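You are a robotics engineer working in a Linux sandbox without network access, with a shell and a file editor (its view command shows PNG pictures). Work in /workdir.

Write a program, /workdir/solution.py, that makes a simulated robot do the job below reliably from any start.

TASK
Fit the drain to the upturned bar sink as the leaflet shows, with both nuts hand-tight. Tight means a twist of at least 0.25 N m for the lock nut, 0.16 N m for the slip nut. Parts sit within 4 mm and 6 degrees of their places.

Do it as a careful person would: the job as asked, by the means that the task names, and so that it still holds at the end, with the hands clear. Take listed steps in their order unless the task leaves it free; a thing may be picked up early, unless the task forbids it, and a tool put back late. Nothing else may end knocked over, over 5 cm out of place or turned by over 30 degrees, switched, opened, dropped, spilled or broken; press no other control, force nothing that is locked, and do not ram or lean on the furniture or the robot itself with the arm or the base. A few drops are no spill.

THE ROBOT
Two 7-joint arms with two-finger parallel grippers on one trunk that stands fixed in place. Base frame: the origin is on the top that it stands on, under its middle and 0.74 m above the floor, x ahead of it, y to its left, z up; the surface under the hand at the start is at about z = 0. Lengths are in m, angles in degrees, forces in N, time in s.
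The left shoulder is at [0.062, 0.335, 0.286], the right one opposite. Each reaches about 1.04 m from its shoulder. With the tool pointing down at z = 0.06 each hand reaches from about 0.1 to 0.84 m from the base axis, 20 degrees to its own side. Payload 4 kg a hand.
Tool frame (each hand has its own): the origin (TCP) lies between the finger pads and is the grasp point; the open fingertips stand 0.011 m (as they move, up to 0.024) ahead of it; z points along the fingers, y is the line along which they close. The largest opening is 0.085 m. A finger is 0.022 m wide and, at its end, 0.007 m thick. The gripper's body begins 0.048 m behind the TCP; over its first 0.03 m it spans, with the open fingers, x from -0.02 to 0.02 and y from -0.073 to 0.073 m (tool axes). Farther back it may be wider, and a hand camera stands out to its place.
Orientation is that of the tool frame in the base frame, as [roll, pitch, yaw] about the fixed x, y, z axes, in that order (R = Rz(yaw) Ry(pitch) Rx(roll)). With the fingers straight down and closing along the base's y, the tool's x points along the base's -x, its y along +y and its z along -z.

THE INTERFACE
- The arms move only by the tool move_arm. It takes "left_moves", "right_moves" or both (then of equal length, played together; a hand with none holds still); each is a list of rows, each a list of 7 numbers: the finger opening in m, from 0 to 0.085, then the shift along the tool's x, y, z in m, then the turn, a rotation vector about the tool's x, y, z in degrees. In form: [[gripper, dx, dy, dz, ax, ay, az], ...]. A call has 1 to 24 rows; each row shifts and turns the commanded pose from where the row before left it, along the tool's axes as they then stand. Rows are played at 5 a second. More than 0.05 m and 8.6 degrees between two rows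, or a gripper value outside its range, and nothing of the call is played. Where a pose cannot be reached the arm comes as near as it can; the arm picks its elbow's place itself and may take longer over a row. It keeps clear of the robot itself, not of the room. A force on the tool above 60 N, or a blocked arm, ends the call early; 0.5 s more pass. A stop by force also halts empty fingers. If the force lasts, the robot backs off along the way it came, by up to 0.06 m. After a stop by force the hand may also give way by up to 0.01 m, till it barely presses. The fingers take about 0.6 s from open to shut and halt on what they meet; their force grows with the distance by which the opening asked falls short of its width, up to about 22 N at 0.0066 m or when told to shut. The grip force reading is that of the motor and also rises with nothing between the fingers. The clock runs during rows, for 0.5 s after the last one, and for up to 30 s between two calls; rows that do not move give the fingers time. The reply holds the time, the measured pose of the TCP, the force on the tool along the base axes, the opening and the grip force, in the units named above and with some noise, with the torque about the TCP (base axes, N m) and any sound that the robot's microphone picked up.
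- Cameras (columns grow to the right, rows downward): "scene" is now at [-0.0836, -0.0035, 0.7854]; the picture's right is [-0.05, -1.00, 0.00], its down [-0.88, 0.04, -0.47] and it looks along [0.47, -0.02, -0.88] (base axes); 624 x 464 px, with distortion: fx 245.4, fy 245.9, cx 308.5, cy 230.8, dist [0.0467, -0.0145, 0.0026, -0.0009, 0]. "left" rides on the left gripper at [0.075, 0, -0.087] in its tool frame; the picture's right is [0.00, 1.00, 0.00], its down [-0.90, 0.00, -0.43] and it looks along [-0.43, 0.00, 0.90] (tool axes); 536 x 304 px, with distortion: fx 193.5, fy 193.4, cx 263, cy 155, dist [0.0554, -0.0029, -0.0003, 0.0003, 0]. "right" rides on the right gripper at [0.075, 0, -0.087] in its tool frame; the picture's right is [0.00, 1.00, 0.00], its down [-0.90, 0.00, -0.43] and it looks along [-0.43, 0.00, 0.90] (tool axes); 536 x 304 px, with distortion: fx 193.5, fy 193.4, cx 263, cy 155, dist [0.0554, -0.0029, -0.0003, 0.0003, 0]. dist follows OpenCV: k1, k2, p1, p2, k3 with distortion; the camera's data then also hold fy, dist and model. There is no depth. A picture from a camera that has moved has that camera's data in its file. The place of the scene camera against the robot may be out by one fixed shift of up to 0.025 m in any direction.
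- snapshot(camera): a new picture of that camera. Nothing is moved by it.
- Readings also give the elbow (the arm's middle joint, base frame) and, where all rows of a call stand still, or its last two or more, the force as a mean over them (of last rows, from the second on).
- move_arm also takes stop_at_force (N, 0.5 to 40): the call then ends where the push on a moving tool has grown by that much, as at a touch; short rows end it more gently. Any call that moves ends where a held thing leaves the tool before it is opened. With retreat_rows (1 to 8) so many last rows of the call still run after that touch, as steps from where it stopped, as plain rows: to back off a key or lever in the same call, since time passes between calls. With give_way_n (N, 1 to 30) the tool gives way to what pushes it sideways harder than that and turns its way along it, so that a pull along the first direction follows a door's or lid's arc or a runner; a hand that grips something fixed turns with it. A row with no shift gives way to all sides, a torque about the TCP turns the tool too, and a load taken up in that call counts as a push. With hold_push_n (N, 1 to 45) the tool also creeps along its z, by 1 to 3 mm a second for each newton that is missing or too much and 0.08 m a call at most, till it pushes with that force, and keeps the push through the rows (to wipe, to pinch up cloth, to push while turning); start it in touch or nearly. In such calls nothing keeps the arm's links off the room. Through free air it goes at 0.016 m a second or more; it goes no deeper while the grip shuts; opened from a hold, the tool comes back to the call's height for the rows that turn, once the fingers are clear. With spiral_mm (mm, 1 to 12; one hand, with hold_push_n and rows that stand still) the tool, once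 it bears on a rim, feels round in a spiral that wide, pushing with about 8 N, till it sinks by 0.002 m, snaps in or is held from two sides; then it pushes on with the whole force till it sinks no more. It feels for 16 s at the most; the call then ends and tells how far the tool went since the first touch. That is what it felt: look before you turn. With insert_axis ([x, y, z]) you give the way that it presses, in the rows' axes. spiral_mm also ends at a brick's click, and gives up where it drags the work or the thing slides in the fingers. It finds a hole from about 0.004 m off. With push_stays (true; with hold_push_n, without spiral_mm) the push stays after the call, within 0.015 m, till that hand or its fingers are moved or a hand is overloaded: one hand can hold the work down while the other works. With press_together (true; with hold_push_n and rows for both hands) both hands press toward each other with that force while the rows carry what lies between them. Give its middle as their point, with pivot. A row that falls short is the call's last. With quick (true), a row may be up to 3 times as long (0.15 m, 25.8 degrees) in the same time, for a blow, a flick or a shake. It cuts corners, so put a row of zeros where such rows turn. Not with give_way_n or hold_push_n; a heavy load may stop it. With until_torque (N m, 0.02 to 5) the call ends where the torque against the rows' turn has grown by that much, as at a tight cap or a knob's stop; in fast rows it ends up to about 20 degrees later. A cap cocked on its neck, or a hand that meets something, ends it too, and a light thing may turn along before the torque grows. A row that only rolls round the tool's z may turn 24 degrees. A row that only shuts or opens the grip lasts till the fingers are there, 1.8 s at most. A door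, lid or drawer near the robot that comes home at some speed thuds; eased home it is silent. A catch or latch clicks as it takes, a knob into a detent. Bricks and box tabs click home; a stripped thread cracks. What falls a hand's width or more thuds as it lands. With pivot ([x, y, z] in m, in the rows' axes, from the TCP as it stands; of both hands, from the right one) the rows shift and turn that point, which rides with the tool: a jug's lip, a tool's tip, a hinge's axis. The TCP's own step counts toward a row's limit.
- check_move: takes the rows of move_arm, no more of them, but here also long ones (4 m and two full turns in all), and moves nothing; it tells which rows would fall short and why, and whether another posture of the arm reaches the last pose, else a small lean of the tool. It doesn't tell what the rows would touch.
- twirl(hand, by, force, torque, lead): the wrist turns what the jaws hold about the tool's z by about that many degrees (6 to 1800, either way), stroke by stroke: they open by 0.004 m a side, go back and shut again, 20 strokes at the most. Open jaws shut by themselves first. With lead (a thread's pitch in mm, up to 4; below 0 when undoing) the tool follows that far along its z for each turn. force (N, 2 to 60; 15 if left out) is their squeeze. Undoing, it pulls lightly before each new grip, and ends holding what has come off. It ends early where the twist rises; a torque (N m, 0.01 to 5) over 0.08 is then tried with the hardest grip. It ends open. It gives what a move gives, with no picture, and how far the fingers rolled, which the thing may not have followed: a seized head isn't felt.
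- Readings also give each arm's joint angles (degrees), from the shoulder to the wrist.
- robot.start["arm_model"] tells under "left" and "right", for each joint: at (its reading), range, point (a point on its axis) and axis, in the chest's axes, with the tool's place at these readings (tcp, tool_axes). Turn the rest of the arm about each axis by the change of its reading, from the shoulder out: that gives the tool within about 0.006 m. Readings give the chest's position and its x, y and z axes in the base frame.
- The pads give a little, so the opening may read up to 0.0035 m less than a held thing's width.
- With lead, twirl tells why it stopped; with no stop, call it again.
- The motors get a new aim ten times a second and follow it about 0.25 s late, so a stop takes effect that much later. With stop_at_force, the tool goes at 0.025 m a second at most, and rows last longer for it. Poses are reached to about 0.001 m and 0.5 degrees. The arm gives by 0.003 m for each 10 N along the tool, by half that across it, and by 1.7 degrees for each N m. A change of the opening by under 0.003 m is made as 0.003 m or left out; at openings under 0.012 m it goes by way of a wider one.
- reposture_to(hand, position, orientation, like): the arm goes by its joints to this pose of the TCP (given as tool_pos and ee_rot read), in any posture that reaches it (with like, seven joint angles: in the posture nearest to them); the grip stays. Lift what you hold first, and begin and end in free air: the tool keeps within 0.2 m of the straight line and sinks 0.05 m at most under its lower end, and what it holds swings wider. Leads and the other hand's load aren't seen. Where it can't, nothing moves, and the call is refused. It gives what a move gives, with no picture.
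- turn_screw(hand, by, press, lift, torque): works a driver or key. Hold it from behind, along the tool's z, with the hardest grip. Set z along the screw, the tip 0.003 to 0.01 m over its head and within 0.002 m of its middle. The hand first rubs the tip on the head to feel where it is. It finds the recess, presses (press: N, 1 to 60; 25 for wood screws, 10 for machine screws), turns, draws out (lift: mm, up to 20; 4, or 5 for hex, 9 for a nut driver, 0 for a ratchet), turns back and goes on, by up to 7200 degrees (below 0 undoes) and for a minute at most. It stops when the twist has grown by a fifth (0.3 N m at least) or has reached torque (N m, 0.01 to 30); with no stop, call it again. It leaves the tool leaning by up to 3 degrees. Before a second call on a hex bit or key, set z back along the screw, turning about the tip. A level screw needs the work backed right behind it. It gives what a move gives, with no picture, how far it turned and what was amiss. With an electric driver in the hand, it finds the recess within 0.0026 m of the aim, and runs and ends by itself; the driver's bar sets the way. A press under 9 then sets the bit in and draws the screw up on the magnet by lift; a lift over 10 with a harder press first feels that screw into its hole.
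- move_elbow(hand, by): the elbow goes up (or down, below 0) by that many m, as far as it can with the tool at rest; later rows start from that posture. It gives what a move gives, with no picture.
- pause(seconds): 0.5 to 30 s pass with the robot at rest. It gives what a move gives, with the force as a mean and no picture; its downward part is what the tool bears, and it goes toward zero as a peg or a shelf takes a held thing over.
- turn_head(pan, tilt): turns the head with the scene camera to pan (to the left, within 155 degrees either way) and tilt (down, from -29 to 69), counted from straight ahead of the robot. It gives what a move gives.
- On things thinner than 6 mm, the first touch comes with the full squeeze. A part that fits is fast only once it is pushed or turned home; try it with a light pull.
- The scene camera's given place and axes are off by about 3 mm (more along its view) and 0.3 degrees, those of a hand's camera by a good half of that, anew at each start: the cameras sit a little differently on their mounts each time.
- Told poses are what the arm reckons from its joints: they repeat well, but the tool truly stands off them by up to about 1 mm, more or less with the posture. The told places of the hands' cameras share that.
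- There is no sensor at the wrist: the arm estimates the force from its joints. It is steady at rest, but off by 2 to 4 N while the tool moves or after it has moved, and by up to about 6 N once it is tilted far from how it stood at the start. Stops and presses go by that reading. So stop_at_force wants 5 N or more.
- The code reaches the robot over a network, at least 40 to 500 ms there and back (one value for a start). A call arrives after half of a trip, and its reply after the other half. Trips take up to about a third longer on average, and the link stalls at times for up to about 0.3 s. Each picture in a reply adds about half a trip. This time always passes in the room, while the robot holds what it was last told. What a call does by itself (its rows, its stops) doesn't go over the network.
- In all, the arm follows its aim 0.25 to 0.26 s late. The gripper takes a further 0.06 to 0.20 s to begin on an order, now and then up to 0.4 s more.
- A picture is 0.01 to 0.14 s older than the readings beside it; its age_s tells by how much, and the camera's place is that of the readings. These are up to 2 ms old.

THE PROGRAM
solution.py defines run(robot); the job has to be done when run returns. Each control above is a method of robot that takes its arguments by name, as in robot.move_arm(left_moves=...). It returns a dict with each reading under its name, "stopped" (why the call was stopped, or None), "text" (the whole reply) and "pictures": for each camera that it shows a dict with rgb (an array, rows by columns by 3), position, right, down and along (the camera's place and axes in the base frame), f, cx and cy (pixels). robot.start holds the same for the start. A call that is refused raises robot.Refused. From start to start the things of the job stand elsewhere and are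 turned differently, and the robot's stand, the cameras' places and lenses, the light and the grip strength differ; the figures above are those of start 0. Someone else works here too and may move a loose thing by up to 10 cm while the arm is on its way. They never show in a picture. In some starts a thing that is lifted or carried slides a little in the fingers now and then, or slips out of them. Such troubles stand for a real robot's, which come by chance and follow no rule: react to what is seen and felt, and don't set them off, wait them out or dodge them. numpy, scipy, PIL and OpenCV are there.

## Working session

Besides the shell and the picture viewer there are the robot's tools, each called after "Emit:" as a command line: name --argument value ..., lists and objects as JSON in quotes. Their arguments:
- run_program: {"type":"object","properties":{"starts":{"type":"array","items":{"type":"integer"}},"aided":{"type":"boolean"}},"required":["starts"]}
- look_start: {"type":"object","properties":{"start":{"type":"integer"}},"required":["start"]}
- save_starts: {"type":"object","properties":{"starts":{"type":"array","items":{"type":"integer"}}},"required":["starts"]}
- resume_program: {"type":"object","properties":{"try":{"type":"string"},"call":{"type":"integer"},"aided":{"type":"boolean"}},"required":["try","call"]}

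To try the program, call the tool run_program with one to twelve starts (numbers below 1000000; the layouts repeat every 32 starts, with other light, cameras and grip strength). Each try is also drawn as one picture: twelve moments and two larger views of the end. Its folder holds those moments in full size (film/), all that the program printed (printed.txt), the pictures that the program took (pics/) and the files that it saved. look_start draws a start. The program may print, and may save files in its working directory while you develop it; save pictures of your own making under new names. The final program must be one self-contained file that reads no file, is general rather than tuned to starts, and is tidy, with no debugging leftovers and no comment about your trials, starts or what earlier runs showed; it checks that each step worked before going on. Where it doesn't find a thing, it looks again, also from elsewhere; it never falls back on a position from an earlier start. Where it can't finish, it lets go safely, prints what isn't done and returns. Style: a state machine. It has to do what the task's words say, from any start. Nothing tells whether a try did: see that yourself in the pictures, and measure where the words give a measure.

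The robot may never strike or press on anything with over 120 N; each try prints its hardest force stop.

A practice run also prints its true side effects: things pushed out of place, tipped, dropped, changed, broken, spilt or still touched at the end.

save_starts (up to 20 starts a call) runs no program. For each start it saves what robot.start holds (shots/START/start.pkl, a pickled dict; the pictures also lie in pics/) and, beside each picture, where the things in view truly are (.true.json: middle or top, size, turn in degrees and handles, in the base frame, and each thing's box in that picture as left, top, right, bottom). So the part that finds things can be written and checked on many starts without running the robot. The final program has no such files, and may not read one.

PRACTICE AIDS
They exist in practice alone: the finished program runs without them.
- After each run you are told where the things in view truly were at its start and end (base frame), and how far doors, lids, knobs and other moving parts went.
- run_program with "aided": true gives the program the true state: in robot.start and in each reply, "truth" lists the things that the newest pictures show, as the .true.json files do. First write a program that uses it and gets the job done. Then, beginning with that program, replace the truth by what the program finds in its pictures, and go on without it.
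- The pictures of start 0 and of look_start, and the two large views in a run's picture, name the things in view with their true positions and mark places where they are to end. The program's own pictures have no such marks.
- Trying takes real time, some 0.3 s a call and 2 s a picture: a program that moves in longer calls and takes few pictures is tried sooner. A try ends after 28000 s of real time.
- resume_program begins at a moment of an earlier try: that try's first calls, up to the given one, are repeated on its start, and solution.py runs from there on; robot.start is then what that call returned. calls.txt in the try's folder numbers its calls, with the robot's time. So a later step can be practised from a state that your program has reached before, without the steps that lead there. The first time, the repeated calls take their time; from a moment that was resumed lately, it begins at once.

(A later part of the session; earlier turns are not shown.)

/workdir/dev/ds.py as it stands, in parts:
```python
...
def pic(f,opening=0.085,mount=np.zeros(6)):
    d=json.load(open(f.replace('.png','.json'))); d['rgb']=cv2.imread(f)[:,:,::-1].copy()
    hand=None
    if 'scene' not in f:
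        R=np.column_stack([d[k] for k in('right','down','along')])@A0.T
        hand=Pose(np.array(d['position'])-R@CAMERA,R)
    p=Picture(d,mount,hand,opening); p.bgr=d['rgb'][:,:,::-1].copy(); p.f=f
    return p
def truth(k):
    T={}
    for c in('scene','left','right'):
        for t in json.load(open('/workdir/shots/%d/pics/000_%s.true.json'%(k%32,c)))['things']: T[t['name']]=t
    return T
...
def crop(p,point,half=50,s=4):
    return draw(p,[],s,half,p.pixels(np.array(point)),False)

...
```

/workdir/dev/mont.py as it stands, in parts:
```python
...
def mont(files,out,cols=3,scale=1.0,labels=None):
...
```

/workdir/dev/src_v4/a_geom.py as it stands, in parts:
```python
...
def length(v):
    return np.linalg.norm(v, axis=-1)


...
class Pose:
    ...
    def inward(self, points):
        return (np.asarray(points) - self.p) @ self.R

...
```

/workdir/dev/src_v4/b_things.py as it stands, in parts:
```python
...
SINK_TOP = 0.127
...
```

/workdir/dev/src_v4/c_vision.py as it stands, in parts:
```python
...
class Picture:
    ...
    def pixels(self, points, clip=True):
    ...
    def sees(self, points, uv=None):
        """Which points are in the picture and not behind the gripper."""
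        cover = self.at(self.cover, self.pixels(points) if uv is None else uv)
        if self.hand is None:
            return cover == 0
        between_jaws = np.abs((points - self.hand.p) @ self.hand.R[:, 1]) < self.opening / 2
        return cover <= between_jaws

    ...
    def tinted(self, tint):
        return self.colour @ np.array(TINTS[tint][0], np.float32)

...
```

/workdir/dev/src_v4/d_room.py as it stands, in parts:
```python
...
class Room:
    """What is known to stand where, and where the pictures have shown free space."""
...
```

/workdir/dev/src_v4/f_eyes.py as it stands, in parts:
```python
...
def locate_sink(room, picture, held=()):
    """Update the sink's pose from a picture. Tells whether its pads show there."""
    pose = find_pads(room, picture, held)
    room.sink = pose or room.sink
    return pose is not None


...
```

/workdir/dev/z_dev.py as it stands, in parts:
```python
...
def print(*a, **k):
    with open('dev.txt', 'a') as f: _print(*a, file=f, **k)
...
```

Emit:
run_program --starts '[137,138,139,140,141,142,143,144,145,146,147,148]'

```text
start 137: the program ran to its end; ended at 1015 s after 506 calls; force stops 0; side effects: none; picture: runs/111_start137/film.png
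truly, at the start (base frame, m): rubber gasket middle [0.65, -0.42, 0.02], turned 161.0 degrees; friction ring middle [0.521, -0.376, 0.019], turned 161.0 degrees; lock shell middle [0.151, 0.013, 0.021], turned -124.0 degrees; tailpiece washer middle [0.097, 0.197, 0.006], turned -56.0 degrees; flanged tailpiece middle [0.007, -0.173, 0.038], turned 94.0 degrees; lock nut middle [0.094, -0.123, 0.005], turned 9.0 degrees; slip nut middle [0.247, 0.125, 0.008], turned 51.0 degrees; drain leaflet middle [0.442, -0.629, 0.133], turned 138.0 degrees; bar sink middle [0.29, -0.233, 0.097], turned 135.0 degrees; seal rest middle [0.586, -0.398, 0.009], turned 161.0 degrees
truly, at the end (base frame, m): rubber gasket middle [0.291, -0.234, 0.129], turned 166.0 degrees; friction ring middle [0.291, -0.233, 0.131], turned 166.0 degrees; lock shell middle [0.291, -0.233, 0.153], turned -127.0 degrees; flanged tailpiece middle [0.291, -0.234, 0.233], turned 93.0 degrees; lock nut middle [0.291, -0.233, 0.178], turned -15.0 degrees; slip nut middle [0.291, -0.233, 0.193], turned 55.0 degrees; drain leaflet middle [0.442, -0.629, 0.133], turned 138.0 degrees; bar sink middle [0.291, -0.233, 0.097], turned 135.0 degrees
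The drain is fitted and both nuts are tight.

start 138: the program ran to its end; ended at 782 s after 443 calls; force stops 0; side effects: none; picture: runs/111_start138/film.png
truly, at the start (base frame, m): rubber gasket middle [0.283, 0.296, 0.02], turned -95.0 degrees; friction ring middle [0.272, 0.16, 0.019], turned -95.0 degrees; lock shell middle [0.424, -0.545, 0.021], turned 179.0 degrees; tailpiece washer middle [0.313, -0.506, 0.006], turned 45.0 degrees; flanged tailpiece middle [0.368, -0.309, 0.038], turned 82.0 degrees; lock nut middle [0.224, -0.299, 0.005], turned -50.0 degrees; slip nut middle [0.46, -0.38, 0.008], turned -20.0 degrees; bar sink middle [0.31, -0.08, 0.097], turned -90.0 degrees; sink clip carton middle [0.63, -0.56, 0.04], turned -97.0 degrees
truly, at the end (base frame, m): rubber gasket middle [0.311, -0.081, 0.129], turned -97.0 degrees; friction ring middle [0.309, -0.081, 0.131], turned -104.0 degrees; lock shell middle [0.31, -0.08, 0.153], turned 174.0 degrees; flanged tailpiece middle [0.31, -0.081, 0.233], turned 78.0 degrees; lock nut middle [0.31, -0.08, 0.178], turned -72.0 degrees; slip nut middle [0.31, -0.08, 0.193], turned -82.0 degrees; drain leaflet middle [0.531, 0.306, 0.133], turned -87.0 degrees; seal rest middle [0.277, 0.228, 0.009], turned -95.0 degrees
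The drain is fitted and both nuts are tight.

start 139: the program ran to its end; ended at 888 s after 441 calls; force stops 0; side effects: none; picture: runs/111_start139/film.png
truly, at the start (base frame, m): rubber gasket middle [0.26, 0.39, 0.02], turned -66.0 degrees; friction ring middle [0.316, 0.266, 0.019], turned -66.0 degrees; lock shell middle [0.218, -0.338, 0.021], turned -124.0 degrees; tailpiece washer middle [0.385, -0.449, 0.006], turned -138.0 degrees; flanged tailpiece middle [0.481, -0.332, 0.038], turned 0.0 degrees; lock nut middle [0.559, -0.237, 0.005], turned 72.0 degrees; slip nut middle [0.375, -0.249, 0.008], turned 56.0 degrees; bar sink middle [0.36, -0.03, 0.097], turned -90.0 degrees; sink clip carton middle [0.68, -0.51, 0.04], turned -97.0 degrees; drain leaflet middle [0.601, 0.365, 0.133], turned -82.0 degrees
truly, at the end (base frame, m): rubber gasket middle [0.357, -0.03, 0.129], turned -75.0 degrees; friction ring middle [0.359, -0.029, 0.131], turned -73.0 degrees; lock shell middle [0.358, -0.029, 0.153], turned -128.0 degrees; flanged tailpiece middle [0.358, -0.03, 0.233], turned -3.0 degrees; lock nut middle [0.358, -0.029, 0.178], turned 98.0 degrees; slip nut middle [0.358, -0.029, 0.193], turned -8.0 degrees; seal rest middle [0.288, 0.328, 0.009], turned -66.0 degrees; drain leaflet middle [0.601, 0.365, 0.133], turned -82.0 degrees
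The drain is fitted and both nuts are tight.

start 140: the program ran to its end; ended at 913 s after 527 calls; force stops 0; side effects: none; picture: runs/111_start140/film.png
truly, at the start (base frame, m): rubber gasket middle [0.197, 0.367, 0.02], turned -71.0 degrees; friction ring middle [0.242, 0.239, 0.019], turned -71.0 degrees; lock shell middle [0.321, -0.311, 0.021], turned 180.0 degrees; tailpiece washer middle [0.277, -0.428, 0.006], turned -65.0 degrees; flanged tailpiece middle [0.409, -0.435, 0.038], turned -175.0 degrees; lock nut middle [0.195, -0.313, 0.005], turned -111.0 degrees; slip nut middle [0.267, -0.544, 0.008], turned 149.0 degrees; bar sink middle [0.36, -0.03, 0.097], turned -90.0 degrees; sink clip carton middle [0.68, -0.51, 0.04], turned -97.0 degrees
truly, at the end (base frame, m): rubber gasket middle [0.358, -0.03, 0.129], turned -90.0 degrees; friction ring middle [0.357, -0.029, 0.131], turned 50.0 degrees; lock shell middle [0.358, -0.029, 0.153], turned 175.0 degrees; flanged tailpiece middle [0.358, -0.029, 0.233], turned -174.0 degrees; lock nut middle [0.358, -0.029, 0.178], turned -131.0 degrees; slip nut middle [0.358, -0.029, 0.193], turned -175.0 degrees; seal rest middle [0.22, 0.303, 0.009], turned -71.0 degrees; drain leaflet middle [0.606, 0.364, 0.133], turned -74.0 degrees
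Setback: the friction ring slipped out of the jaws.
Setback: the sink does not show under the hand.
Setback: the friction ring slipped out of the jaws.
The drain is fitted and both nuts are tight.

start 141: the program ran to its end; ended at 758 s after 432 calls; force stops 0; side effects: none; picture: runs/111_start141/film.png
truly, at the start (base frame, m): rubber gasket middle [0.421, 0.375, 0.02], turned -95.0 degrees; friction ring middle [0.408, 0.24, 0.019], turned -95.0 degrees; lock shell middle [0.297, -0.276, 0.021], turned -75.0 degrees; tailpiece washer middle [0.39, -0.53, 0.006], turned -53.0 degrees; flanged tailpiece middle [0.146, -0.225, 0.038], turned 103.0 degrees; lock nut middle [0.448, -0.413, 0.005], turned 114.0 degrees; slip nut middle [0.257, -0.409, 0.008], turned 103.0 degrees; bar sink middle [0.36, -0.03, 0.097], turned -90.0 degrees; sink clip carton middle [0.68, -0.51, 0.04], turned -97.0 degrees; drain leaflet middle [0.655, 0.314, 0.133], turned -85.0 degrees
truly, at the end (base frame, m): rubber gasket middle [0.359, -0.03, 0.129], turned -149.0 degrees; friction ring middle [0.36, -0.029, 0.131], turned -105.0 degrees; lock shell middle [0.359, -0.029, 0.153], turned -80.0 degrees; flanged tailpiece middle [0.359, -0.03, 0.233], turned 100.0 degrees; lock nut middle [0.359, -0.029, 0.178], turned 105.0 degrees; slip nut middle [0.359, -0.029, 0.193], turned 149.0 degrees; seal rest middle [0.415, 0.308, 0.009], turned -95.0 degrees
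The drain is fitted and both nuts are tight.

start 142: the program ran to its end; ended at 823 s after 450 calls; force stops 0; side effects: none; picture: runs/111_start142/film.png
truly, at the start (base frame, m): rubber gasket middle [0.225, 0.339, 0.02], turned -67.0 degrees; friction ring middle [0.277, 0.214, 0.019], turned -67.0 degrees; lock shell middle [0.213, -0.272, 0.021], turned -112.0 degrees; tailpiece washer middle [0.276, -0.463, 0.006], turned -122.0 degrees; flanged tailpiece middle [0.484, -0.246, 0.038], turned 12.0 degrees; lock nut middle [0.626, -0.195, 0.005], turned -141.0 degrees; slip nut middle [0.446, -0.446, 0.008], turned 72.0 degrees; bar sink middle [0.36, -0.03, 0.097], turned -90.0 degrees; drain leaflet middle [0.646, 0.269, 0.133], turned -95.0 degrees
truly, at the end (base frame, m): rubber gasket middle [0.359, -0.031, 0.129], turned -80.0 degrees; friction ring middle [0.359, -0.031, 0.131], turned -73.0 degrees; lock shell middle [0.359, -0.03, 0.153], turned -119.0 degrees; flanged tailpiece middle [0.36, -0.031, 0.233], turned 16.0 degrees; lock nut middle [0.359, -0.03, 0.178], turned -130.0 degrees; slip nut middle [0.359, -0.03, 0.193], turned 115.0 degrees; seal rest middle [0.251, 0.277, 0.009], turned -67.0 degrees
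The drain is fitted and both nuts are tight.

start 143: the program ran to its end; ended at 884 s after 484 calls; force stops 0; side effects: none; picture: runs/111_start143/film.png
truly, at the start (base frame, m): rubber gasket middle [0.212, 0.26, 0.02], turned -96.0 degrees; friction ring middle [0.198, 0.125, 0.019], turned -96.0 degrees; lock shell middle [0.2, -0.434, 0.021], turned 124.0 degrees; tailpiece washer middle [0.352, -0.325, 0.006], turned 8.0 degrees; flanged tailpiece middle [0.436, -0.354, 0.038], turned -169.0 degrees; lock nut middle [0.382, -0.489, 0.005], turned 90.0 degrees; slip nut middle [0.291, -0.571, 0.008], turned -104.0 degrees; bar sink middle [0.31, -0.13, 0.097], turned -90.0 degrees; drain leaflet middle [0.611, 0.133, 0.133], turned -83.0 degrees; sink clip carton middle [0.63, -0.61, 0.04], turned -97.0 degrees
truly, at the end (base frame, m): friction ring middle [0.308, -0.13, 0.131], turned -102.0 degrees; lock shell middle [0.308, -0.13, 0.153], turned 122.0 degrees; flanged tailpiece middle [0.309, -0.13, 0.233], turned -155.0 degrees; lock nut middle [0.308, -0.13, 0.178], turned 63.0 degrees; slip nut middle [0.308, -0.13, 0.193], turned -125.0 degrees
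The drain is fitted and both nuts are tight.

start 144: the program ran to its end; ended at 853 s after 451 calls; force stops 0; side effects: none; picture: runs/111_start144/film.png
truly, at the start (base frame, m): rubber gasket middle [0.278, 0.322, 0.02], turned -90.0 degrees; friction ring middle [0.278, 0.186, 0.019], turned -90.0 degrees; lock shell middle [0.204, -0.317, 0.021], turned -82.0 degrees; tailpiece washer middle [0.199, -0.519, 0.006], turned -34.0 degrees; flanged tailpiece middle [0.555, -0.271, 0.038], turned -147.0 degrees; lock nut middle [0.467, -0.498, 0.005], turned 167.0 degrees; slip nut middle [0.351, -0.365, 0.008], turned 126.0 degrees; bar sink middle [0.31, -0.08, 0.097], turned -90.0 degrees; drain leaflet middle [0.594, 0.304, 0.133], turned -93.0 degrees
truly, at the end (base frame, m): rubber gasket middle [0.31, -0.083, 0.129], turned -88.0 degrees; friction ring middle [0.309, -0.082, 0.131], turned -93.0 degrees; lock shell middle [0.31, -0.082, 0.153], turned -87.0 degrees; flanged tailpiece middle [0.31, -0.082, 0.233], turned -136.0 degrees; lock nut middle [0.31, -0.082, 0.178], turned -167.0 degrees; slip nut middle [0.31, -0.082, 0.193], turned 143.0 degrees; seal rest middle [0.278, 0.254, 0.009], turned -90.0 degrees; drain leaflet middle [0.594, 0.304, 0.133], turned -93.0 degrees
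The drain is fitted and both nuts are tight.

start 145: the program ran to its end; ended at 858 s after 451 calls; force stops 0; side effects: none; picture: runs/111_start145/film.png
truly, at the start (base frame, m): rubber gasket middle [0.22, 0.308, 0.02], turned -70.0 degrees; friction ring middle [0.266, 0.18, 0.019], turned -70.0 degrees; lock shell middle [0.544, -0.295, 0.021], turned -88.0 degrees; tailpiece washer middle [0.406, -0.362, 0.006], turned -159.0 degrees; flanged tailpiece middle [0.442, -0.467, 0.038], turned 36.0 degrees; lock nut middle [0.214, -0.315, 0.005], turned -43.0 degrees; slip nut middle [0.199, -0.532, 0.008], turned -111.0 degrees; bar sink middle [0.31, -0.08, 0.097], turned -90.0 degrees; sink clip carton middle [0.63, -0.56, 0.04], turned -97.0 degrees
truly, at the end (base frame, m): rubber gasket middle [0.309, -0.081, 0.129], turned -78.0 degrees; friction ring middle [0.308, -0.08, 0.131], turned -74.0 degrees; lock shell middle [0.309, -0.08, 0.153], turned -94.0 degrees; flanged tailpiece middle [0.31, -0.079, 0.233], turned 32.0 degrees; lock nut middle [0.309, -0.08, 0.178], turned -65.0 degrees; slip nut middle [0.309, -0.08, 0.193], turned -93.0 degrees; drain leaflet middle [0.54, 0.328, 0.133], turned -82.0 degrees; seal rest middle [0.243, 0.244, 0.009], turned -70.0 degrees
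Setback: the lock nut slipped out of the jaws.
The drain is fitted and both nuts are tight.

start 146: the program ran to its end; ended at 734 s after 422 calls; force stops 0; side effects: none; picture: runs/111_start146/film.png
truly, at the start (base frame, m): rubber gasket middle [0.283, 0.325, 0.02], turned -87.0 degrees; friction ring middle [0.292, 0.19, 0.019], turned -87.0 degrees; lock shell middle [0.414, -0.328, 0.021], turned -82.0 degrees; tailpiece washer middle [0.288, -0.332, 0.006], turned -10.0 degrees; flanged tailpiece middle [0.304, -0.531, 0.038], turned 90.0 degrees; lock nut middle [0.45, -0.473, 0.005], turned -36.0 degrees; slip nut middle [0.085, -0.194, 0.008], turned -93.0 degrees; bar sink middle [0.31, -0.08, 0.097], turned -90.0 degrees; sink clip carton middle [0.63, -0.56, 0.04], turned -97.0 degrees; drain leaflet middle [0.543, 0.304, 0.133], turned -94.0 degrees
truly, at the end (base frame, m): rubber gasket middle [0.312, -0.08, 0.129], turned -88.0 degrees; friction ring middle [0.311, -0.081, 0.131], turned -83.0 degrees; lock shell middle [0.311, -0.08, 0.153], turned -88.0 degrees; flanged tailpiece middle [0.311, -0.079, 0.233], turned 117.0 degrees; lock nut middle [0.311, -0.08, 0.178], turned -58.0 degrees; slip nut middle [0.311, -0.08, 0.193], turned -91.0 degrees; drain leaflet middle [0.543, 0.304, 0.133], turned -94.0 degrees; seal rest middle [0.287, 0.258, 0.009], turned -87.0 degrees
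The drain is fitted and both nuts are tight.

start 147: the program ran to its end; ended at 900 s after 512 calls; force stops 0; side effects: none; picture: runs/111_start147/film.png
truly, at the start (base frame, m): rubber gasket middle [0.295, 0.375, 0.02], turned -121.0 degrees; friction ring middle [0.224, 0.259, 0.019], turned -121.0 degrees; lock shell middle [0.369, -0.324, 0.021], turned -126.0 degrees; flanged tailpiece middle [0.556, -0.377, 0.038], turned 98.0 degrees; lock nut middle [0.127, -0.188, 0.005], turned -142.0 degrees; slip nut middle [0.24, -0.34, 0.008], turned -74.0 degrees; bar sink middle [0.36, -0.03, 0.097], turned -90.0 degrees; sink clip carton middle [0.68, -0.51, 0.04], turned -97.0 degrees
truly, at the end (base frame, m): rubber gasket middle [0.357, -0.03, 0.129], turned -129.0 degrees; friction ring middle [0.357, -0.03, 0.131], turned -138.0 degrees; lock shell middle [0.357, -0.029, 0.153], turned -135.0 degrees; flanged tailpiece middle [0.357, -0.03, 0.233], turned 151.0 degrees; lock nut middle [0.357, -0.029, 0.178], turned -164.0 degrees; slip nut middle [0.357, -0.029, 0.193], turned -19.0 degrees; seal rest middle [0.26, 0.317, 0.009], turned -121.0 degrees; drain leaflet middle [0.6, 0.376, 0.133], turned -102.0 degrees
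The rubber gasket is not in its place.
Setback: the left arm was stopped: stopped in row 3 (left hand): the held thing left the tool; the commanded pose is now the measured one.
Setback: the tailpiece slipped out of the jaws.
The drain is fitted and both nuts are tight.

start 148: the program ran to its end; ended at 872 s after 490 calls; force stops 0; side effects: none; picture: runs/111_start148/film.png
truly, at the start (base frame, m): rubber gasket middle [0.617, 0.423, 0.02], turned -136.0 degrees; friction ring middle [0.52, 0.328, 0.019], turned -136.0 degrees; lock shell middle [0.002, 0.19, 0.021], turned -30.0 degrees; tailpiece washer middle [0.018, -0.124, 0.006], turned -67.0 degrees; flanged tailpiece middle [0.099, -0.165, 0.038], turned -41.0 degrees; lock nut middle [0.126, 0.031, 0.005], turned 127.0 degrees; slip nut middle [0.244, -0.104, 0.008], turned -48.0 degrees; bar sink middle [0.304, 0.149, 0.097], turned -135.0 degrees; seal rest middle [0.568, 0.376, 0.009], turned -136.0 degrees
truly, at the end (base frame, m): rubber gasket middle [0.303, 0.146, 0.129], turned -136.0 degrees; friction ring middle [0.303, 0.146, 0.131], turned -128.0 degrees; lock shell middle [0.302, 0.145, 0.153], turned -34.0 degrees; flanged tailpiece middle [0.302, 0.145, 0.233], turned -44.0 degrees; lock nut middle [0.302, 0.145, 0.178], turned 107.0 degrees; slip nut middle [0.302, 0.145, 0.193], turned -105.0 degrees; sink clip carton middle [0.191, -0.417, 0.04], turned -142.0 degrees
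Setback: the tailpiece washer slipped out of the jaws.
Setback: the slip nut slipped out of the jaws.
The drain is fitted and both nuts are tight.
```

```bash
cd /workdir; ls runs/111_start148 runs/111_start148/pics | head -40; tail -5 runs/111_start148/calls.txt; grep -c . runs/111_start148/calls.txt; for s in 137 138 139 140 141 142 143 144 145 146 147 148; do echo $s $(grep -i -c twirl runs/111_start$s/calls.txt); done; cat dev/mont.py
```

```text
runs/111_start148:
calls.txt
film
film.png
pics
printed.txt
solution.py

runs/111_start148/pics:
000_left.json
000_left.png
000_right.json
000_right.png
000_scene.json
000_scene.png
001_scene.json
001_scene.png
014_scene.json
014_scene.png
022_left.json
022_left.png
027_left.json
027_left.png
032_left.json
032_left.png
038_left.json
038_left.png
043_left.json
043_left.png
048_left.json
048_left.png
057_left.json
057_left.png
067_left.json
067_left.png
072_left.json
072_left.png
077_left.json
077_left.png
082_left.json
486 865.7 s move_arm
487 867.2 s move_arm
488 867.4 s check_move
489 870.7 s move_arm
490 871.6 s move_arm
490
137 5
138 5
139 5
140 5
141 5
142 5
143 5
144 5
145 5
146 5
147 5
148 5
import sys,cv2,numpy as np
def mont(files,out,cols=3,scale=1.0,labels=None):
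    ims=[cv2.imread(f) if isinstance(f,str) else f for f in files]
    ims=[cv2.resize(i,None,fx=scale,fy=scale,interpolation=cv2.INTER_CUBIC if scale>1 else cv2.INTER_AREA) for i in ims]
    h=max(i.shape[0] for i in ims);w=max(i.shape[1] for i in ims)
    rows=(len(ims)+cols-1)//cols
    M=np.zeros((rows*h,cols*w,3),np.uint8)
    for k,i in enumerate(ims):
        r,c=divmod(k,cols);M[r*h:r*h+i.shape[0],c*w:c*w+i.shape[1]]=i
        lab=labels[k] if labels else (files[k][-28:] if isinstance(files[k],str) else str(k))
        cv2.putText(M,lab,(c*w+3,r*h+12),0,0.4,(0,255,255),1)
    cv2.imwrite(out,M)
if __name__=='__main__':
    mont(sys.argv[4:],sys.argv[1],int(sys.argv[2]),float(sys.argv[3]))
```

View /workdir/runs/111_start143/film.png

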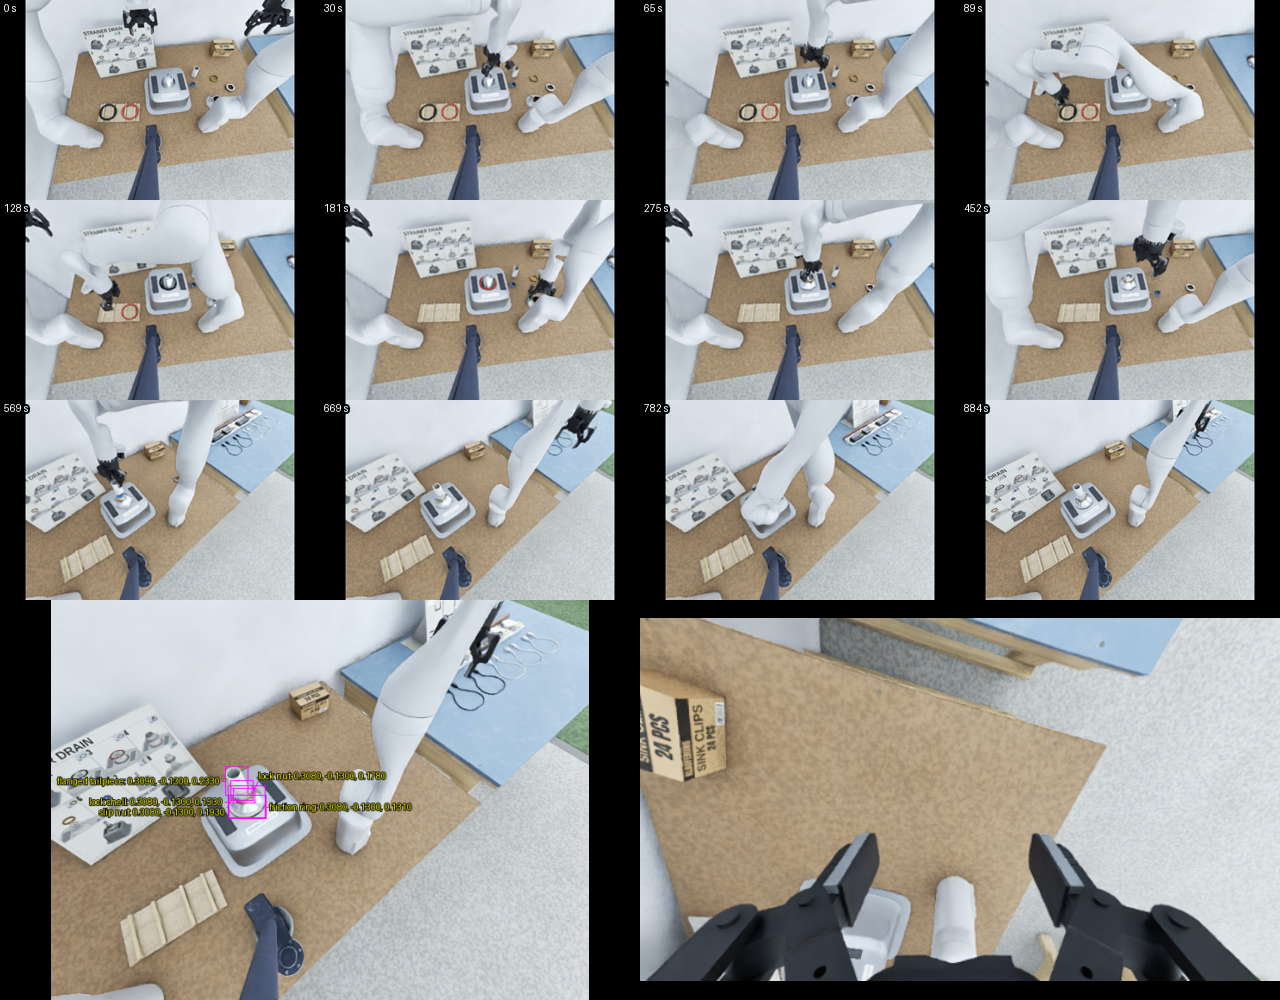

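```bash
cd /workdir/dev; cat > w12.py <<'E'
from ds import *
S={137:(.291,-.233),138:(.31,-.08),139:(.358,-.029),140:(.358,-.029),141:(.359,-.029),142:(.359,-.03),143:(.308,-.13),144:(.31,-.082),145:(.309,-.08),146:(.311,-.08),147:(.357,-.029),148:(.302,.145)}
ims=[];labs=[]
for s,xy in S.items():
    F=sorted((f for f in glob.glob('/workdir/runs/111_start%d/pics/*t.png'%s)),key=lambda f:int(f.split('/')[-1].split('_')[0]))
    c=np.array([*xy,0.197]); got=None
    for f in F:
        p=pic(f)
        if length(p.camera.p-c)>0.25 or p.hand.lean>-8 or not p.sees(c[None]).all() or length(p.camera.inward(c)[:2])>0.03: continue
        u,v=p.pixels(c).astype(int); w=p.tinted('blue')[max(v-25,0):v+25,max(u-25,0):u+25]
        if (w>0.3).sum()>150 and got is None: got=p
    ims.append(crop(got,c,45,3) if got else np.zeros((270,270,3),np.uint8)); labs.append('%d %s'%(s,got and got.f.split('/')[-1]))
mont(ims,'/workdir/dev/w12.png',4,1.0,labs)
E
python3 w12.py
```

```text
(no output)
```

View /workdir/dev/w12.png

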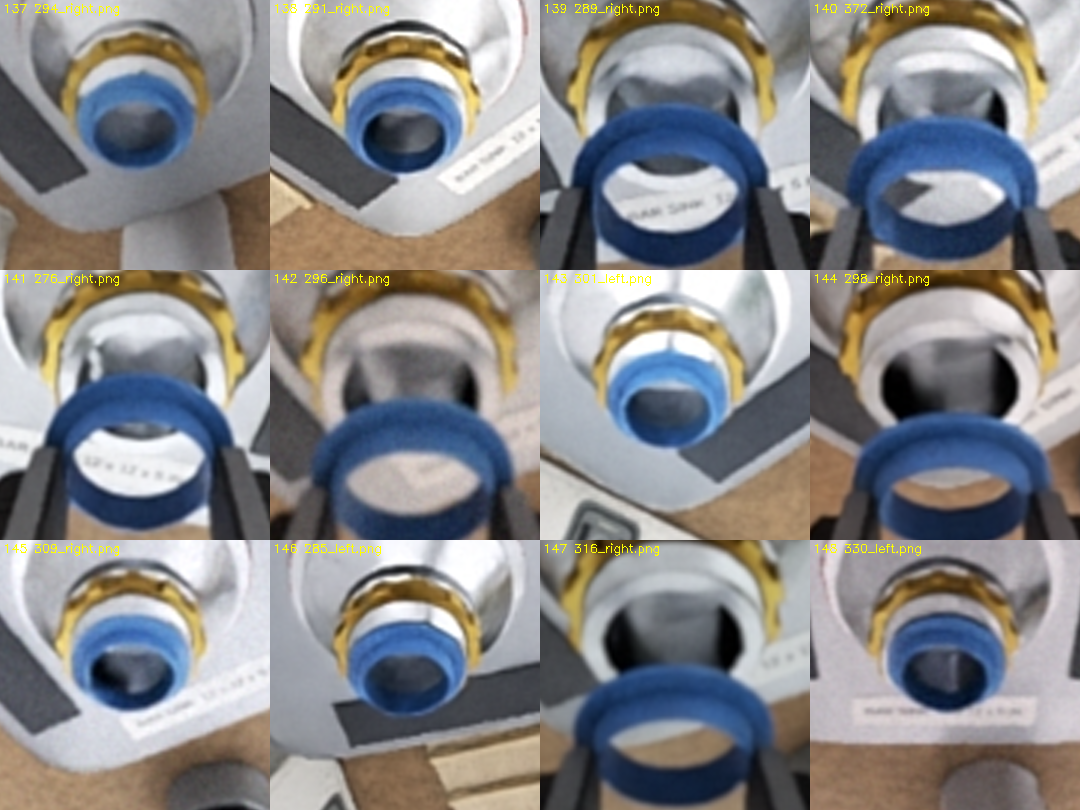

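```bash
cd /workdir/dev; sed -i 's/if length(p.camera.p-c)>0.25 or/if not 0.19<length(p.camera.p-c)<0.32 or/' w12.py; python3 w12.py; cd ..; cmp solution.py dev/final_v4.py && cmp solution.py runs/111_start148/solution.py && echo same; python3 - <<'E'
import ast,re
s=open('/workdir/solution.py').read(); t=ast.parse(s)
names=[n.name for n in ast.walk(t) if isinstance(n,(ast.FunctionDef,ast.ClassDef))]+[x.id for n in t.body if isinstance(n,ast.Assign) for tg in n.targets for x in ast.walk(tg) if isinstance(x,ast.Name)]
print('unused:',[n for n in names if len(re.findall(r'\b'+n+r'\b',s))<2])
E
```

```text
same
unused: ['__post_init__']
```

View /workdir/dev/w12.png

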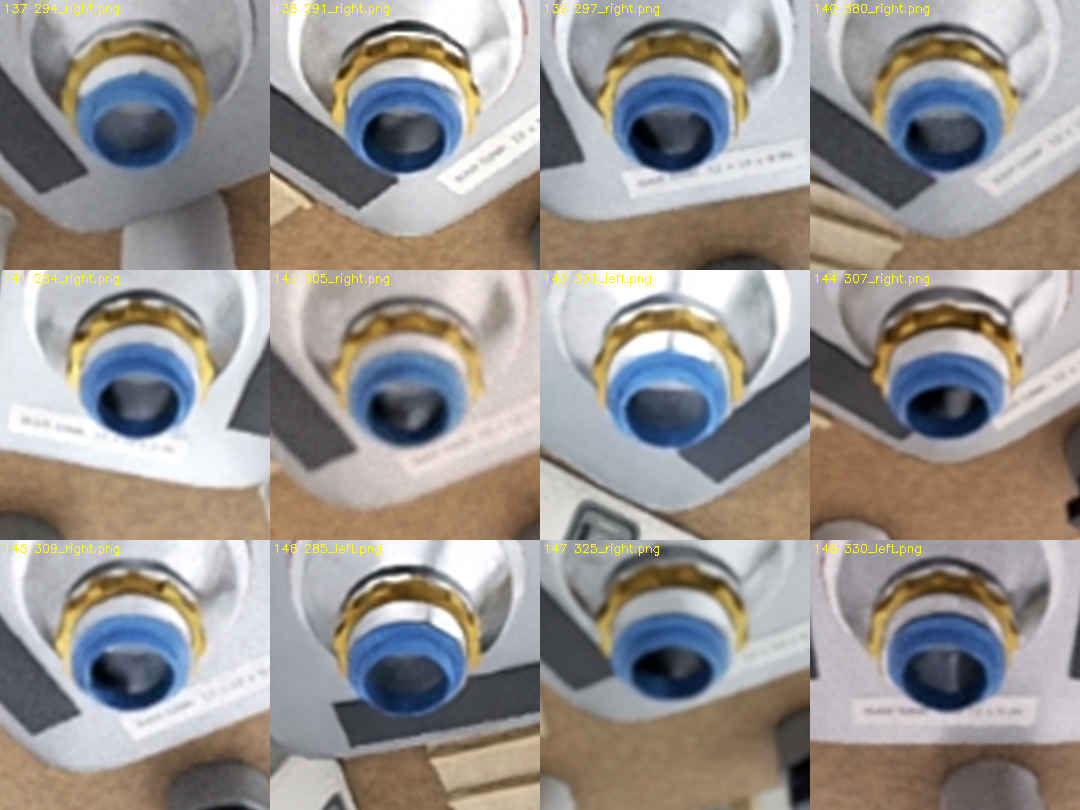

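Emit:
run_program --starts '[149,150,151,152,153,154,155,156,157,158]'

```text
start 149: the program ran to its end; ended at 795 s after 456 calls; force stops 0; side effects: none; picture: runs/112_start149/film.png
truly, at the start (base frame, m): rubber gasket middle [0.227, 0.36, 0.02], turned -105.0 degrees; friction ring middle [0.192, 0.228, 0.019], turned -105.0 degrees; lock shell middle [0.201, -0.279, 0.021], turned -86.0 degrees; tailpiece washer middle [0.569, -0.429, 0.006], turned 125.0 degrees; flanged tailpiece middle [0.503, -0.349, 0.038], turned -39.0 degrees; lock nut middle [0.533, -0.248, 0.005], turned -97.0 degrees; slip nut middle [0.332, -0.292, 0.008], turned 15.0 degrees; bar sink middle [0.36, -0.03, 0.097], turned -90.0 degrees; sink clip carton middle [0.68, -0.51, 0.04], turned -97.0 degrees; drain leaflet middle [0.475, 0.346, 0.133], turned -90.0 degrees
truly, at the end (base frame, m): rubber gasket middle [0.354, -0.028, 0.129], turned -109.0 degrees; friction ring middle [0.355, -0.029, 0.131], turned -108.0 degrees; lock shell middle [0.355, -0.028, 0.153], turned -92.0 degrees; flanged tailpiece middle [0.356, -0.028, 0.233], turned -43.0 degrees; lock nut middle [0.355, -0.028, 0.178], turned -92.0 degrees; slip nut middle [0.355, -0.028, 0.193], turned -38.0 degrees; drain leaflet middle [0.475, 0.346, 0.133], turned -90.0 degrees; seal rest middle [0.21, 0.294, 0.009], turned -105.0 degrees
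The drain is fitted and both nuts are tight.

start 150: the program ran to its end; ended at 842 s after 493 calls; force stops 0; side effects: none; picture: runs/112_start150/film.png
truly, at the start (base frame, m): rubber gasket middle [0.245, 0.391, 0.02], turned -78.0 degrees; friction ring middle [0.273, 0.258, 0.019], turned -78.0 degrees; lock shell middle [0.304, -0.265, 0.021], turned -21.0 degrees; tailpiece washer middle [0.206, -0.396, 0.006], turned -20.0 degrees; flanged tailpiece middle [0.217, -0.505, 0.038], turned -86.0 degrees; lock nut middle [0.52, -0.31, 0.005], turned -15.0 degrees; slip nut middle [0.113, -0.176, 0.008], turned 115.0 degrees; bar sink middle [0.36, -0.03, 0.097], turned -90.0 degrees; sink clip carton middle [0.68, -0.51, 0.04], turned -97.0 degrees
truly, at the end (base frame, m): rubber gasket middle [0.36, -0.029, 0.129], turned -74.0 degrees; friction ring middle [0.36, -0.029, 0.131], turned -80.0 degrees; lock shell middle [0.36, -0.029, 0.153], turned -25.0 degrees; flanged tailpiece middle [0.361, -0.03, 0.233], turned -89.0 degrees; lock nut middle [0.36, -0.029, 0.178], turned -11.0 degrees; slip nut middle [0.36, -0.029, 0.193], turned -141.0 degrees; drain leaflet middle [0.499, 0.383, 0.133], turned -96.0 degrees; seal rest middle [0.259, 0.324, 0.009], turned -78.0 degrees
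The rubber gasket is not in its place.
The drain is fitted and both nuts are tight.

start 151: the program ran to its end; ended at 794 s after 443 calls; force stops 0; side effects: none; picture: runs/112_start151/film.png
truly, at the start (base frame, m): rubber gasket middle [0.202, 0.356, 0.02], turned -58.0 degrees; friction ring middle [0.274, 0.241, 0.019], turned -58.0 degrees; lock shell middle [0.255, -0.339, 0.021], turned 170.0 degrees; tailpiece washer middle [0.429, -0.339, 0.006], turned 9.0 degrees; flanged tailpiece middle [0.265, -0.481, 0.038], turned -13.0 degrees; lock nut middle [0.634, -0.208, 0.005], turned 20.0 degrees; slip nut middle [0.371, -0.488, 0.008], turned 62.0 degrees; bar sink middle [0.36, -0.03, 0.097], turned -90.0 degrees; sink clip carton middle [0.68, -0.51, 0.04], turned -97.0 degrees
truly, at the end (base frame, m): rubber gasket middle [0.355, -0.03, 0.129], turned -84.0 degrees; friction ring middle [0.355, -0.03, 0.131], turned -61.0 degrees; lock shell middle [0.354, -0.03, 0.153], turned 164.0 degrees; flanged tailpiece middle [0.355, -0.03, 0.233], turned -17.0 degrees; lock nut middle [0.354, -0.03, 0.178], turned 29.0 degrees; slip nut middle [0.354, -0.03, 0.193], turned 28.0 degrees; drain leaflet middle [0.476, 0.368, 0.133], turned -91.0 degrees; seal rest middle [0.238, 0.299, 0.009], turned -58.0 degrees
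The drain is fitted and both nuts are tight.

start 152: the program ran to its end; ended at 741 s after 455 calls; force stops 0; side effects: none; picture: runs/112_start152/film.png
truly, at the start (base frame, m): rubber gasket middle [0.69, -0.381, 0.02], turned 145.0 degrees; friction ring middle [0.578, -0.303, 0.019], turned 145.0 degrees; lock shell middle [0.117, -0.071, 0.021], turned 32.0 degrees; tailpiece washer middle [0.262, 0.043, 0.006], turned 179.0 degrees; flanged tailpiece middle [0.097, 0.073, 0.038], turned -99.0 degrees; lock nut middle [0.436, 0.014, 0.005], turned -137.0 degrees; slip nut middle [0.354, 0.128, 0.008], turned 112.0 degrees; bar sink middle [0.29, -0.233, 0.097], turned 135.0 degrees
truly, at the end (base frame, m): rubber gasket middle [0.291, -0.232, 0.129], turned 139.0 degrees; friction ring middle [0.292, -0.232, 0.131], turned 151.0 degrees; lock shell middle [0.292, -0.233, 0.153], turned 61.0 degrees; flanged tailpiece middle [0.292, -0.233, 0.233], turned -95.0 degrees; lock nut middle [0.292, -0.233, 0.178], turned -177.0 degrees; slip nut middle [0.292, -0.233, 0.193], turned 95.0 degrees; drain leaflet middle [0.452, -0.635, 0.133], turned 119.0 degrees
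Setback: the lock nut slipped out of the jaws.
The drain is fitted and both nuts are tight.

start 153: the program ran to its end; ended at 872 s after 441 calls; force stops 0; side effects: none; picture: runs/112_start153/film.png
truly, at the start (base frame, m): rubber gasket middle [0.229, 0.337, 0.02], turned -83.0 degrees; friction ring middle [0.245, 0.202, 0.019], turned -83.0 degrees; lock shell middle [0.209, -0.298, 0.021], turned -13.0 degrees; tailpiece washer middle [0.268, -0.428, 0.006], turned 67.0 degrees; flanged tailpiece middle [0.486, -0.306, 0.038], turned -5.0 degrees; lock nut middle [0.396, -0.281, 0.005], turned -117.0 degrees; slip nut middle [0.362, -0.413, 0.008], turned 152.0 degrees; bar sink middle [0.36, -0.03, 0.097], turned -90.0 degrees; sink clip carton middle [0.68, -0.51, 0.04], turned -97.0 degrees
truly, at the end (base frame, m): rubber gasket middle [0.359, -0.031, 0.129], turned -81.0 degrees; friction ring middle [0.359, -0.031, 0.131], turned -80.0 degrees; lock shell middle [0.359, -0.032, 0.153], turned -16.0 degrees; flanged tailpiece middle [0.359, -0.032, 0.233], turned -8.0 degrees; lock nut middle [0.359, -0.032, 0.178], turned -143.0 degrees; slip nut middle [0.359, -0.032, 0.193], turned -178.0 degrees; seal rest middle [0.237, 0.27, 0.009], turned -83.0 degrees
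The drain is fitted and both nuts are tight.

start 154: the program ran to its end; ended at 841 s after 482 calls; force stops 0; side effects: none; picture: runs/112_start154/film.png
truly, at the start (base frame, m): rubber gasket middle [0.255, 0.373, 0.02], turned -98.0 degrees; friction ring middle [0.236, 0.238, 0.019], turned -98.0 degrees; lock shell middle [0.319, -0.303, 0.021], turned -64.0 degrees; tailpiece washer middle [0.203, -0.415, 0.006], turned -81.0 degrees; flanged tailpiece middle [0.125, -0.24, 0.038], turned 65.0 degrees; lock nut middle [0.555, -0.257, 0.005], turned 168.0 degrees; slip nut middle [0.393, -0.482, 0.008], turned -133.0 degrees; bar sink middle [0.36, -0.03, 0.097], turned -90.0 degrees; sink clip carton middle [0.68, -0.51, 0.04], turned -97.0 degrees
truly, at the end (base frame, m): rubber gasket middle [0.358, -0.029, 0.129], turned -102.0 degrees; friction ring middle [0.36, -0.029, 0.131], turned -102.0 degrees; lock shell middle [0.359, -0.029, 0.153], turned -69.0 degrees; flanged tailpiece middle [0.359, -0.029, 0.233], turned 62.0 degrees; lock nut middle [0.359, -0.029, 0.178], turned 148.0 degrees; slip nut middle [0.359, -0.029, 0.193], turned -159.0 degrees; drain leaflet middle [0.471, 0.384, 0.133], turned -89.0 degrees; seal rest middle [0.246, 0.306, 0.009], turned -98.0 degrees
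Setback: the slip nut slipped out of the jaws.
The drain is fitted and both nuts are tight.

start 155: the program ran to its end; ended at 1012 s after 493 calls; force stops 0; side effects: none; picture: runs/112_start155/film.png
truly, at the start (base frame, m): rubber gasket middle [0.325, 0.319, 0.02], turned -89.0 degrees; friction ring middle [0.328, 0.183, 0.019], turned -89.0 degrees; lock shell middle [0.215, -0.381, 0.021], turned -175.0 degrees; tailpiece washer middle [0.284, -0.513, 0.006], turned -71.0 degrees; flanged tailpiece middle [0.45, -0.368, 0.038], turned -24.0 degrees; lock nut middle [0.567, -0.207, 0.005], turned 127.0 degrees; slip nut middle [0.497, -0.57, 0.008], turned -46.0 degrees; bar sink middle [0.36, -0.08, 0.097], turned -90.0 degrees; drain leaflet middle [0.558, 0.304, 0.133], turned -94.0 degrees
truly, at the end (base frame, m): rubber gasket middle [0.36, -0.08, 0.129], turned -89.0 degrees; friction ring middle [0.361, -0.081, 0.131], turned -88.0 degrees; lock shell middle [0.36, -0.081, 0.153], turned 179.0 degrees; flanged tailpiece middle [0.359, -0.081, 0.233], turned -27.0 degrees; lock nut middle [0.36, -0.081, 0.178], turned 102.0 degrees; slip nut middle [0.36, -0.081, 0.193], turned -114.0 degrees; drain leaflet middle [0.558, 0.304, 0.133], turned -94.0 degrees; seal rest middle [0.327, 0.251, 0.009], turned -89.0 degrees
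The drain is fitted and both nuts are tight.

start 156: the program ran to its end; ended at 845 s after 481 calls; force stops 0; side effects: none; picture: runs/112_start156/film.png
truly, at the start (base frame, m): rubber gasket middle [0.332, 0.371, 0.02], turned -112.0 degrees; friction ring middle [0.281, 0.244, 0.019], turned -112.0 degrees; lock shell middle [0.233, -0.372, 0.021], turned -74.0 degrees; tailpiece washer middle [0.449, -0.248, 0.006], turned -120.0 degrees; flanged tailpiece middle [0.473, -0.337, 0.038], turned 36.0 degrees; lock nut middle [0.298, -0.521, 0.005], turned 21.0 degrees; slip nut middle [0.41, -0.465, 0.008], turned 84.0 degrees; bar sink middle [0.36, -0.03, 0.097], turned -90.0 degrees; drain leaflet middle [0.53, 0.369, 0.133], turned -91.0 degrees
truly, at the end (base frame, m): rubber gasket middle [0.362, -0.028, 0.129], turned -133.0 degrees; friction ring middle [0.362, -0.028, 0.131], turned -112.0 degrees; lock shell middle [0.361, -0.029, 0.153], turned -78.0 degrees; flanged tailpiece middle [0.361, -0.03, 0.233], turned 46.0 degrees; lock nut middle [0.361, -0.029, 0.178], turned 31.0 degrees; slip nut middle [0.361, -0.029, 0.193], turned 68.0 degrees; drain leaflet middle [0.53, 0.369, 0.133], turned -91.0 degrees; seal rest middle [0.306, 0.308, 0.009], turned -112.0 degrees
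Setback: the friction ring slipped out of the jaws.
Setback: the tailpiece slipped out of the jaws.
The drain is fitted and both nuts are tight.

start 157: the program ran to its end; ended at 801 s after 432 calls; force stops 0; side effects: none; picture: runs/112_start157/film.png
truly, at the start (base frame, m): rubber gasket middle [0.313, 0.391, 0.02], turned -119.0 degrees; friction ring middle [0.247, 0.273, 0.019], turned -119.0 degrees; lock shell middle [0.229, -0.286, 0.021], turned -101.0 degrees; tailpiece washer middle [0.43, -0.45, 0.006], turned -74.0 degrees; flanged tailpiece middle [0.401, -0.31, 0.038], turned -8.0 degrees; lock nut middle [0.519, -0.281, 0.005], turned -59.0 degrees; slip nut middle [0.287, -0.42, 0.008], turned 66.0 degrees; bar sink middle [0.36, -0.03, 0.097], turned -90.0 degrees; sink clip carton middle [0.68, -0.51, 0.04], turned -97.0 degrees
truly, at the end (base frame, m): rubber gasket middle [0.362, -0.029, 0.129], turned -138.0 degrees; friction ring middle [0.361, -0.029, 0.131], turned -126.0 degrees; lock shell middle [0.362, -0.028, 0.153], turned -111.0 degrees; flanged tailpiece middle [0.362, -0.029, 0.233], turned -16.0 degrees; lock nut middle [0.362, -0.028, 0.178], turned -107.0 degrees; slip nut middle [0.362, -0.028, 0.193], turned 110.0 degrees; seal rest middle [0.28, 0.332, 0.009], turned -119.0 degrees; drain leaflet middle [0.629, 0.364, 0.133], turned -82.0 degrees
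The drain is fitted and both nuts are tight.

start 158: the program ran to its end; ended at 948 s after 463 calls; force stops 0; side effects: none; picture: runs/112_start158/film.png
truly, at the start (base frame, m): rubber gasket middle [0.28, 0.389, 0.02], turned -79.0 degrees; friction ring middle [0.306, 0.256, 0.019], turned -79.0 degrees; lock shell middle [0.203, -0.359, 0.021], turned -162.0 degrees; tailpiece washer middle [0.331, -0.373, 0.006], turned -176.0 degrees; flanged tailpiece middle [0.445, -0.296, 0.038], turned -26.0 degrees; lock nut middle [0.312, -0.526, 0.005], turned 36.0 degrees; slip nut middle [0.536, -0.41, 0.008], turned 15.0 degrees; bar sink middle [0.36, -0.03, 0.097], turned -90.0 degrees; sink clip carton middle [0.68, -0.51, 0.04], turned -97.0 degrees
truly, at the end (base frame, m): rubber gasket middle [0.357, -0.03, 0.129], turned -73.0 degrees; friction ring middle [0.357, -0.031, 0.131], turned -76.0 degrees; lock shell middle [0.358, -0.03, 0.153], turned -164.0 degrees; flanged tailpiece middle [0.358, -0.031, 0.233], turned -27.0 degrees; lock nut middle [0.358, -0.03, 0.178], turned 57.0 degrees; slip nut middle [0.358, -0.03, 0.193], turned -23.0 degrees; seal rest middle [0.293, 0.322, 0.009], turned -79.0 degrees; drain leaflet middle [0.566, 0.364, 0.133], turned -96.0 degrees
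The drain is fitted and both nuts are tight.
```

```bash
cd /workdir/dev; cat > drift.py <<'E'
from ds import *
def one(s,run):
    d='/workdir/runs/%s_start%d'%(run,s); calls={int(l.split()[0]):l.split()[-1] for l in open(d+'/calls.txt')}
    tw=[k for k,v in calls.items() if v=='twirl']
    F=sorted((f for f in glob.glob(d+'/pics/*t.png')),key=lambda f:int(f.split('/')[-1].split('_')[0]))
    t=truth(s)['bar sink']; c=np.array([*t['centre'][:2],SINK_TOP]); print(s,'twirls at',tw,'start',c)
    room=Room([np.array([.06,.33,.286]),np.array([.06,-.33,.286])],0); out=[]
    for f in F:
        p=pic(f)
        if length((p.hand.p-c)[:2])>0.16 or p.hand.p[2]>0.36: continue
        if locate_sink(room,p): out.append('%s:%s'%(f.split('/')[-1][:5],np.round((room.sink.p-c)[:2]*1000,1).tolist()))
    print(*out)
one(149,112); one(151,112); one(148,111)
E
python3 drift.py
```

```text
149 twirls at [211, 217, 222, 227, 232] start [ 0.36  -0.03   0.127]
023_l:[0.1, -2.3] 027_l:[2.0, -1.2] 033_l:[0.2, 2.3] 056_r:[-2.5, -1.9] 062_r:[-1.7, 0.0] 068_r:[1.4, 1.9] 107_r:[1.2, 1.1] 140_r:[0.6, 1.1] 182_l:[0.5, 2.5] 192_l:[1.5, 3.3] 235_r:[-1.1, -1.8] 241_r:[0.8, 1.6] 306_r:[-0.4, 2.0] 337_r:[0.2, 1.8] 374_l:[2.0, -1.3] 385_l:[2.4, 0.5] 398_r:[-1.2, 0.5]
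151 twirls at [202, 207, 213, 218, 223] start [ 0.36  -0.03   0.127]
017_l:[-1.4, -3.1] 022_l:[-1.1, -1.7] 029_l:[-0.3, 2.9] 050_r:[1.7, -0.6] 056_r:[1.6, 1.9] 062_r:[-2.7, 2.2] 084_r:[-1.7, 2.9] 098_r:[-1.6, 2.5] 125_r:[-2.4, 1.7] 137_r:[-2.0, 2.3] 177_l:[1.4, -1.5] 187_l:[2.1, -1.4] 220_r:[1.3, 0.0] 229_r:[1.6, -0.2] 233_r:[0.6, 1.8] 239_r:[1.6, 0.6] 245_r:[1.2, 0.6] 252_r:[1.4, 0.6] 258_r:[1.2, 0.5] 284_r:[1.2, 1.0] 293_r:[1.7, 1.2] 317_r:[1.6, -0.7] 325_r:[1.9, -0.9] 362_l:[0.6, 1.5] 373_l:[0.1, -3.1] 385_r:[0.7, -2.8]
148 twirls at [179, 185, 190, 196, 202] start [0.304 0.149 0.127]
022_l:[-2.1, -5.0] 027_l:[2.5, -2.9] 032_l:[2.3, 1.3] 067_l:[2.6, 1.4] 100_l:[2.6, 1.3] 112_r:[-0.5, -0.0] 116_r:[-1.8, -0.7] 122_r:[-1.5, -2.1] 159_r:[-1.7, -2.2] 193_l:[2.5, -5.0] 202_l:[2.2, -5.6] 206_l:[2.2, -4.1] 213_l:[2.2, -4.7] 220_l:[2.1, -4.3] 226_l:[2.0, -4.6] 233_l:[-0.9, -6.4] 321_l:[1.1, -5.5] 330_l:[1.2, -5.7] 352_l:[1.9, -4.6] 360_l:[2.0, -4.6] 426_l:[-0.8, -2.9] 438_l:[2.5, -2.1] 442_l:[2.3, -2.0]
```

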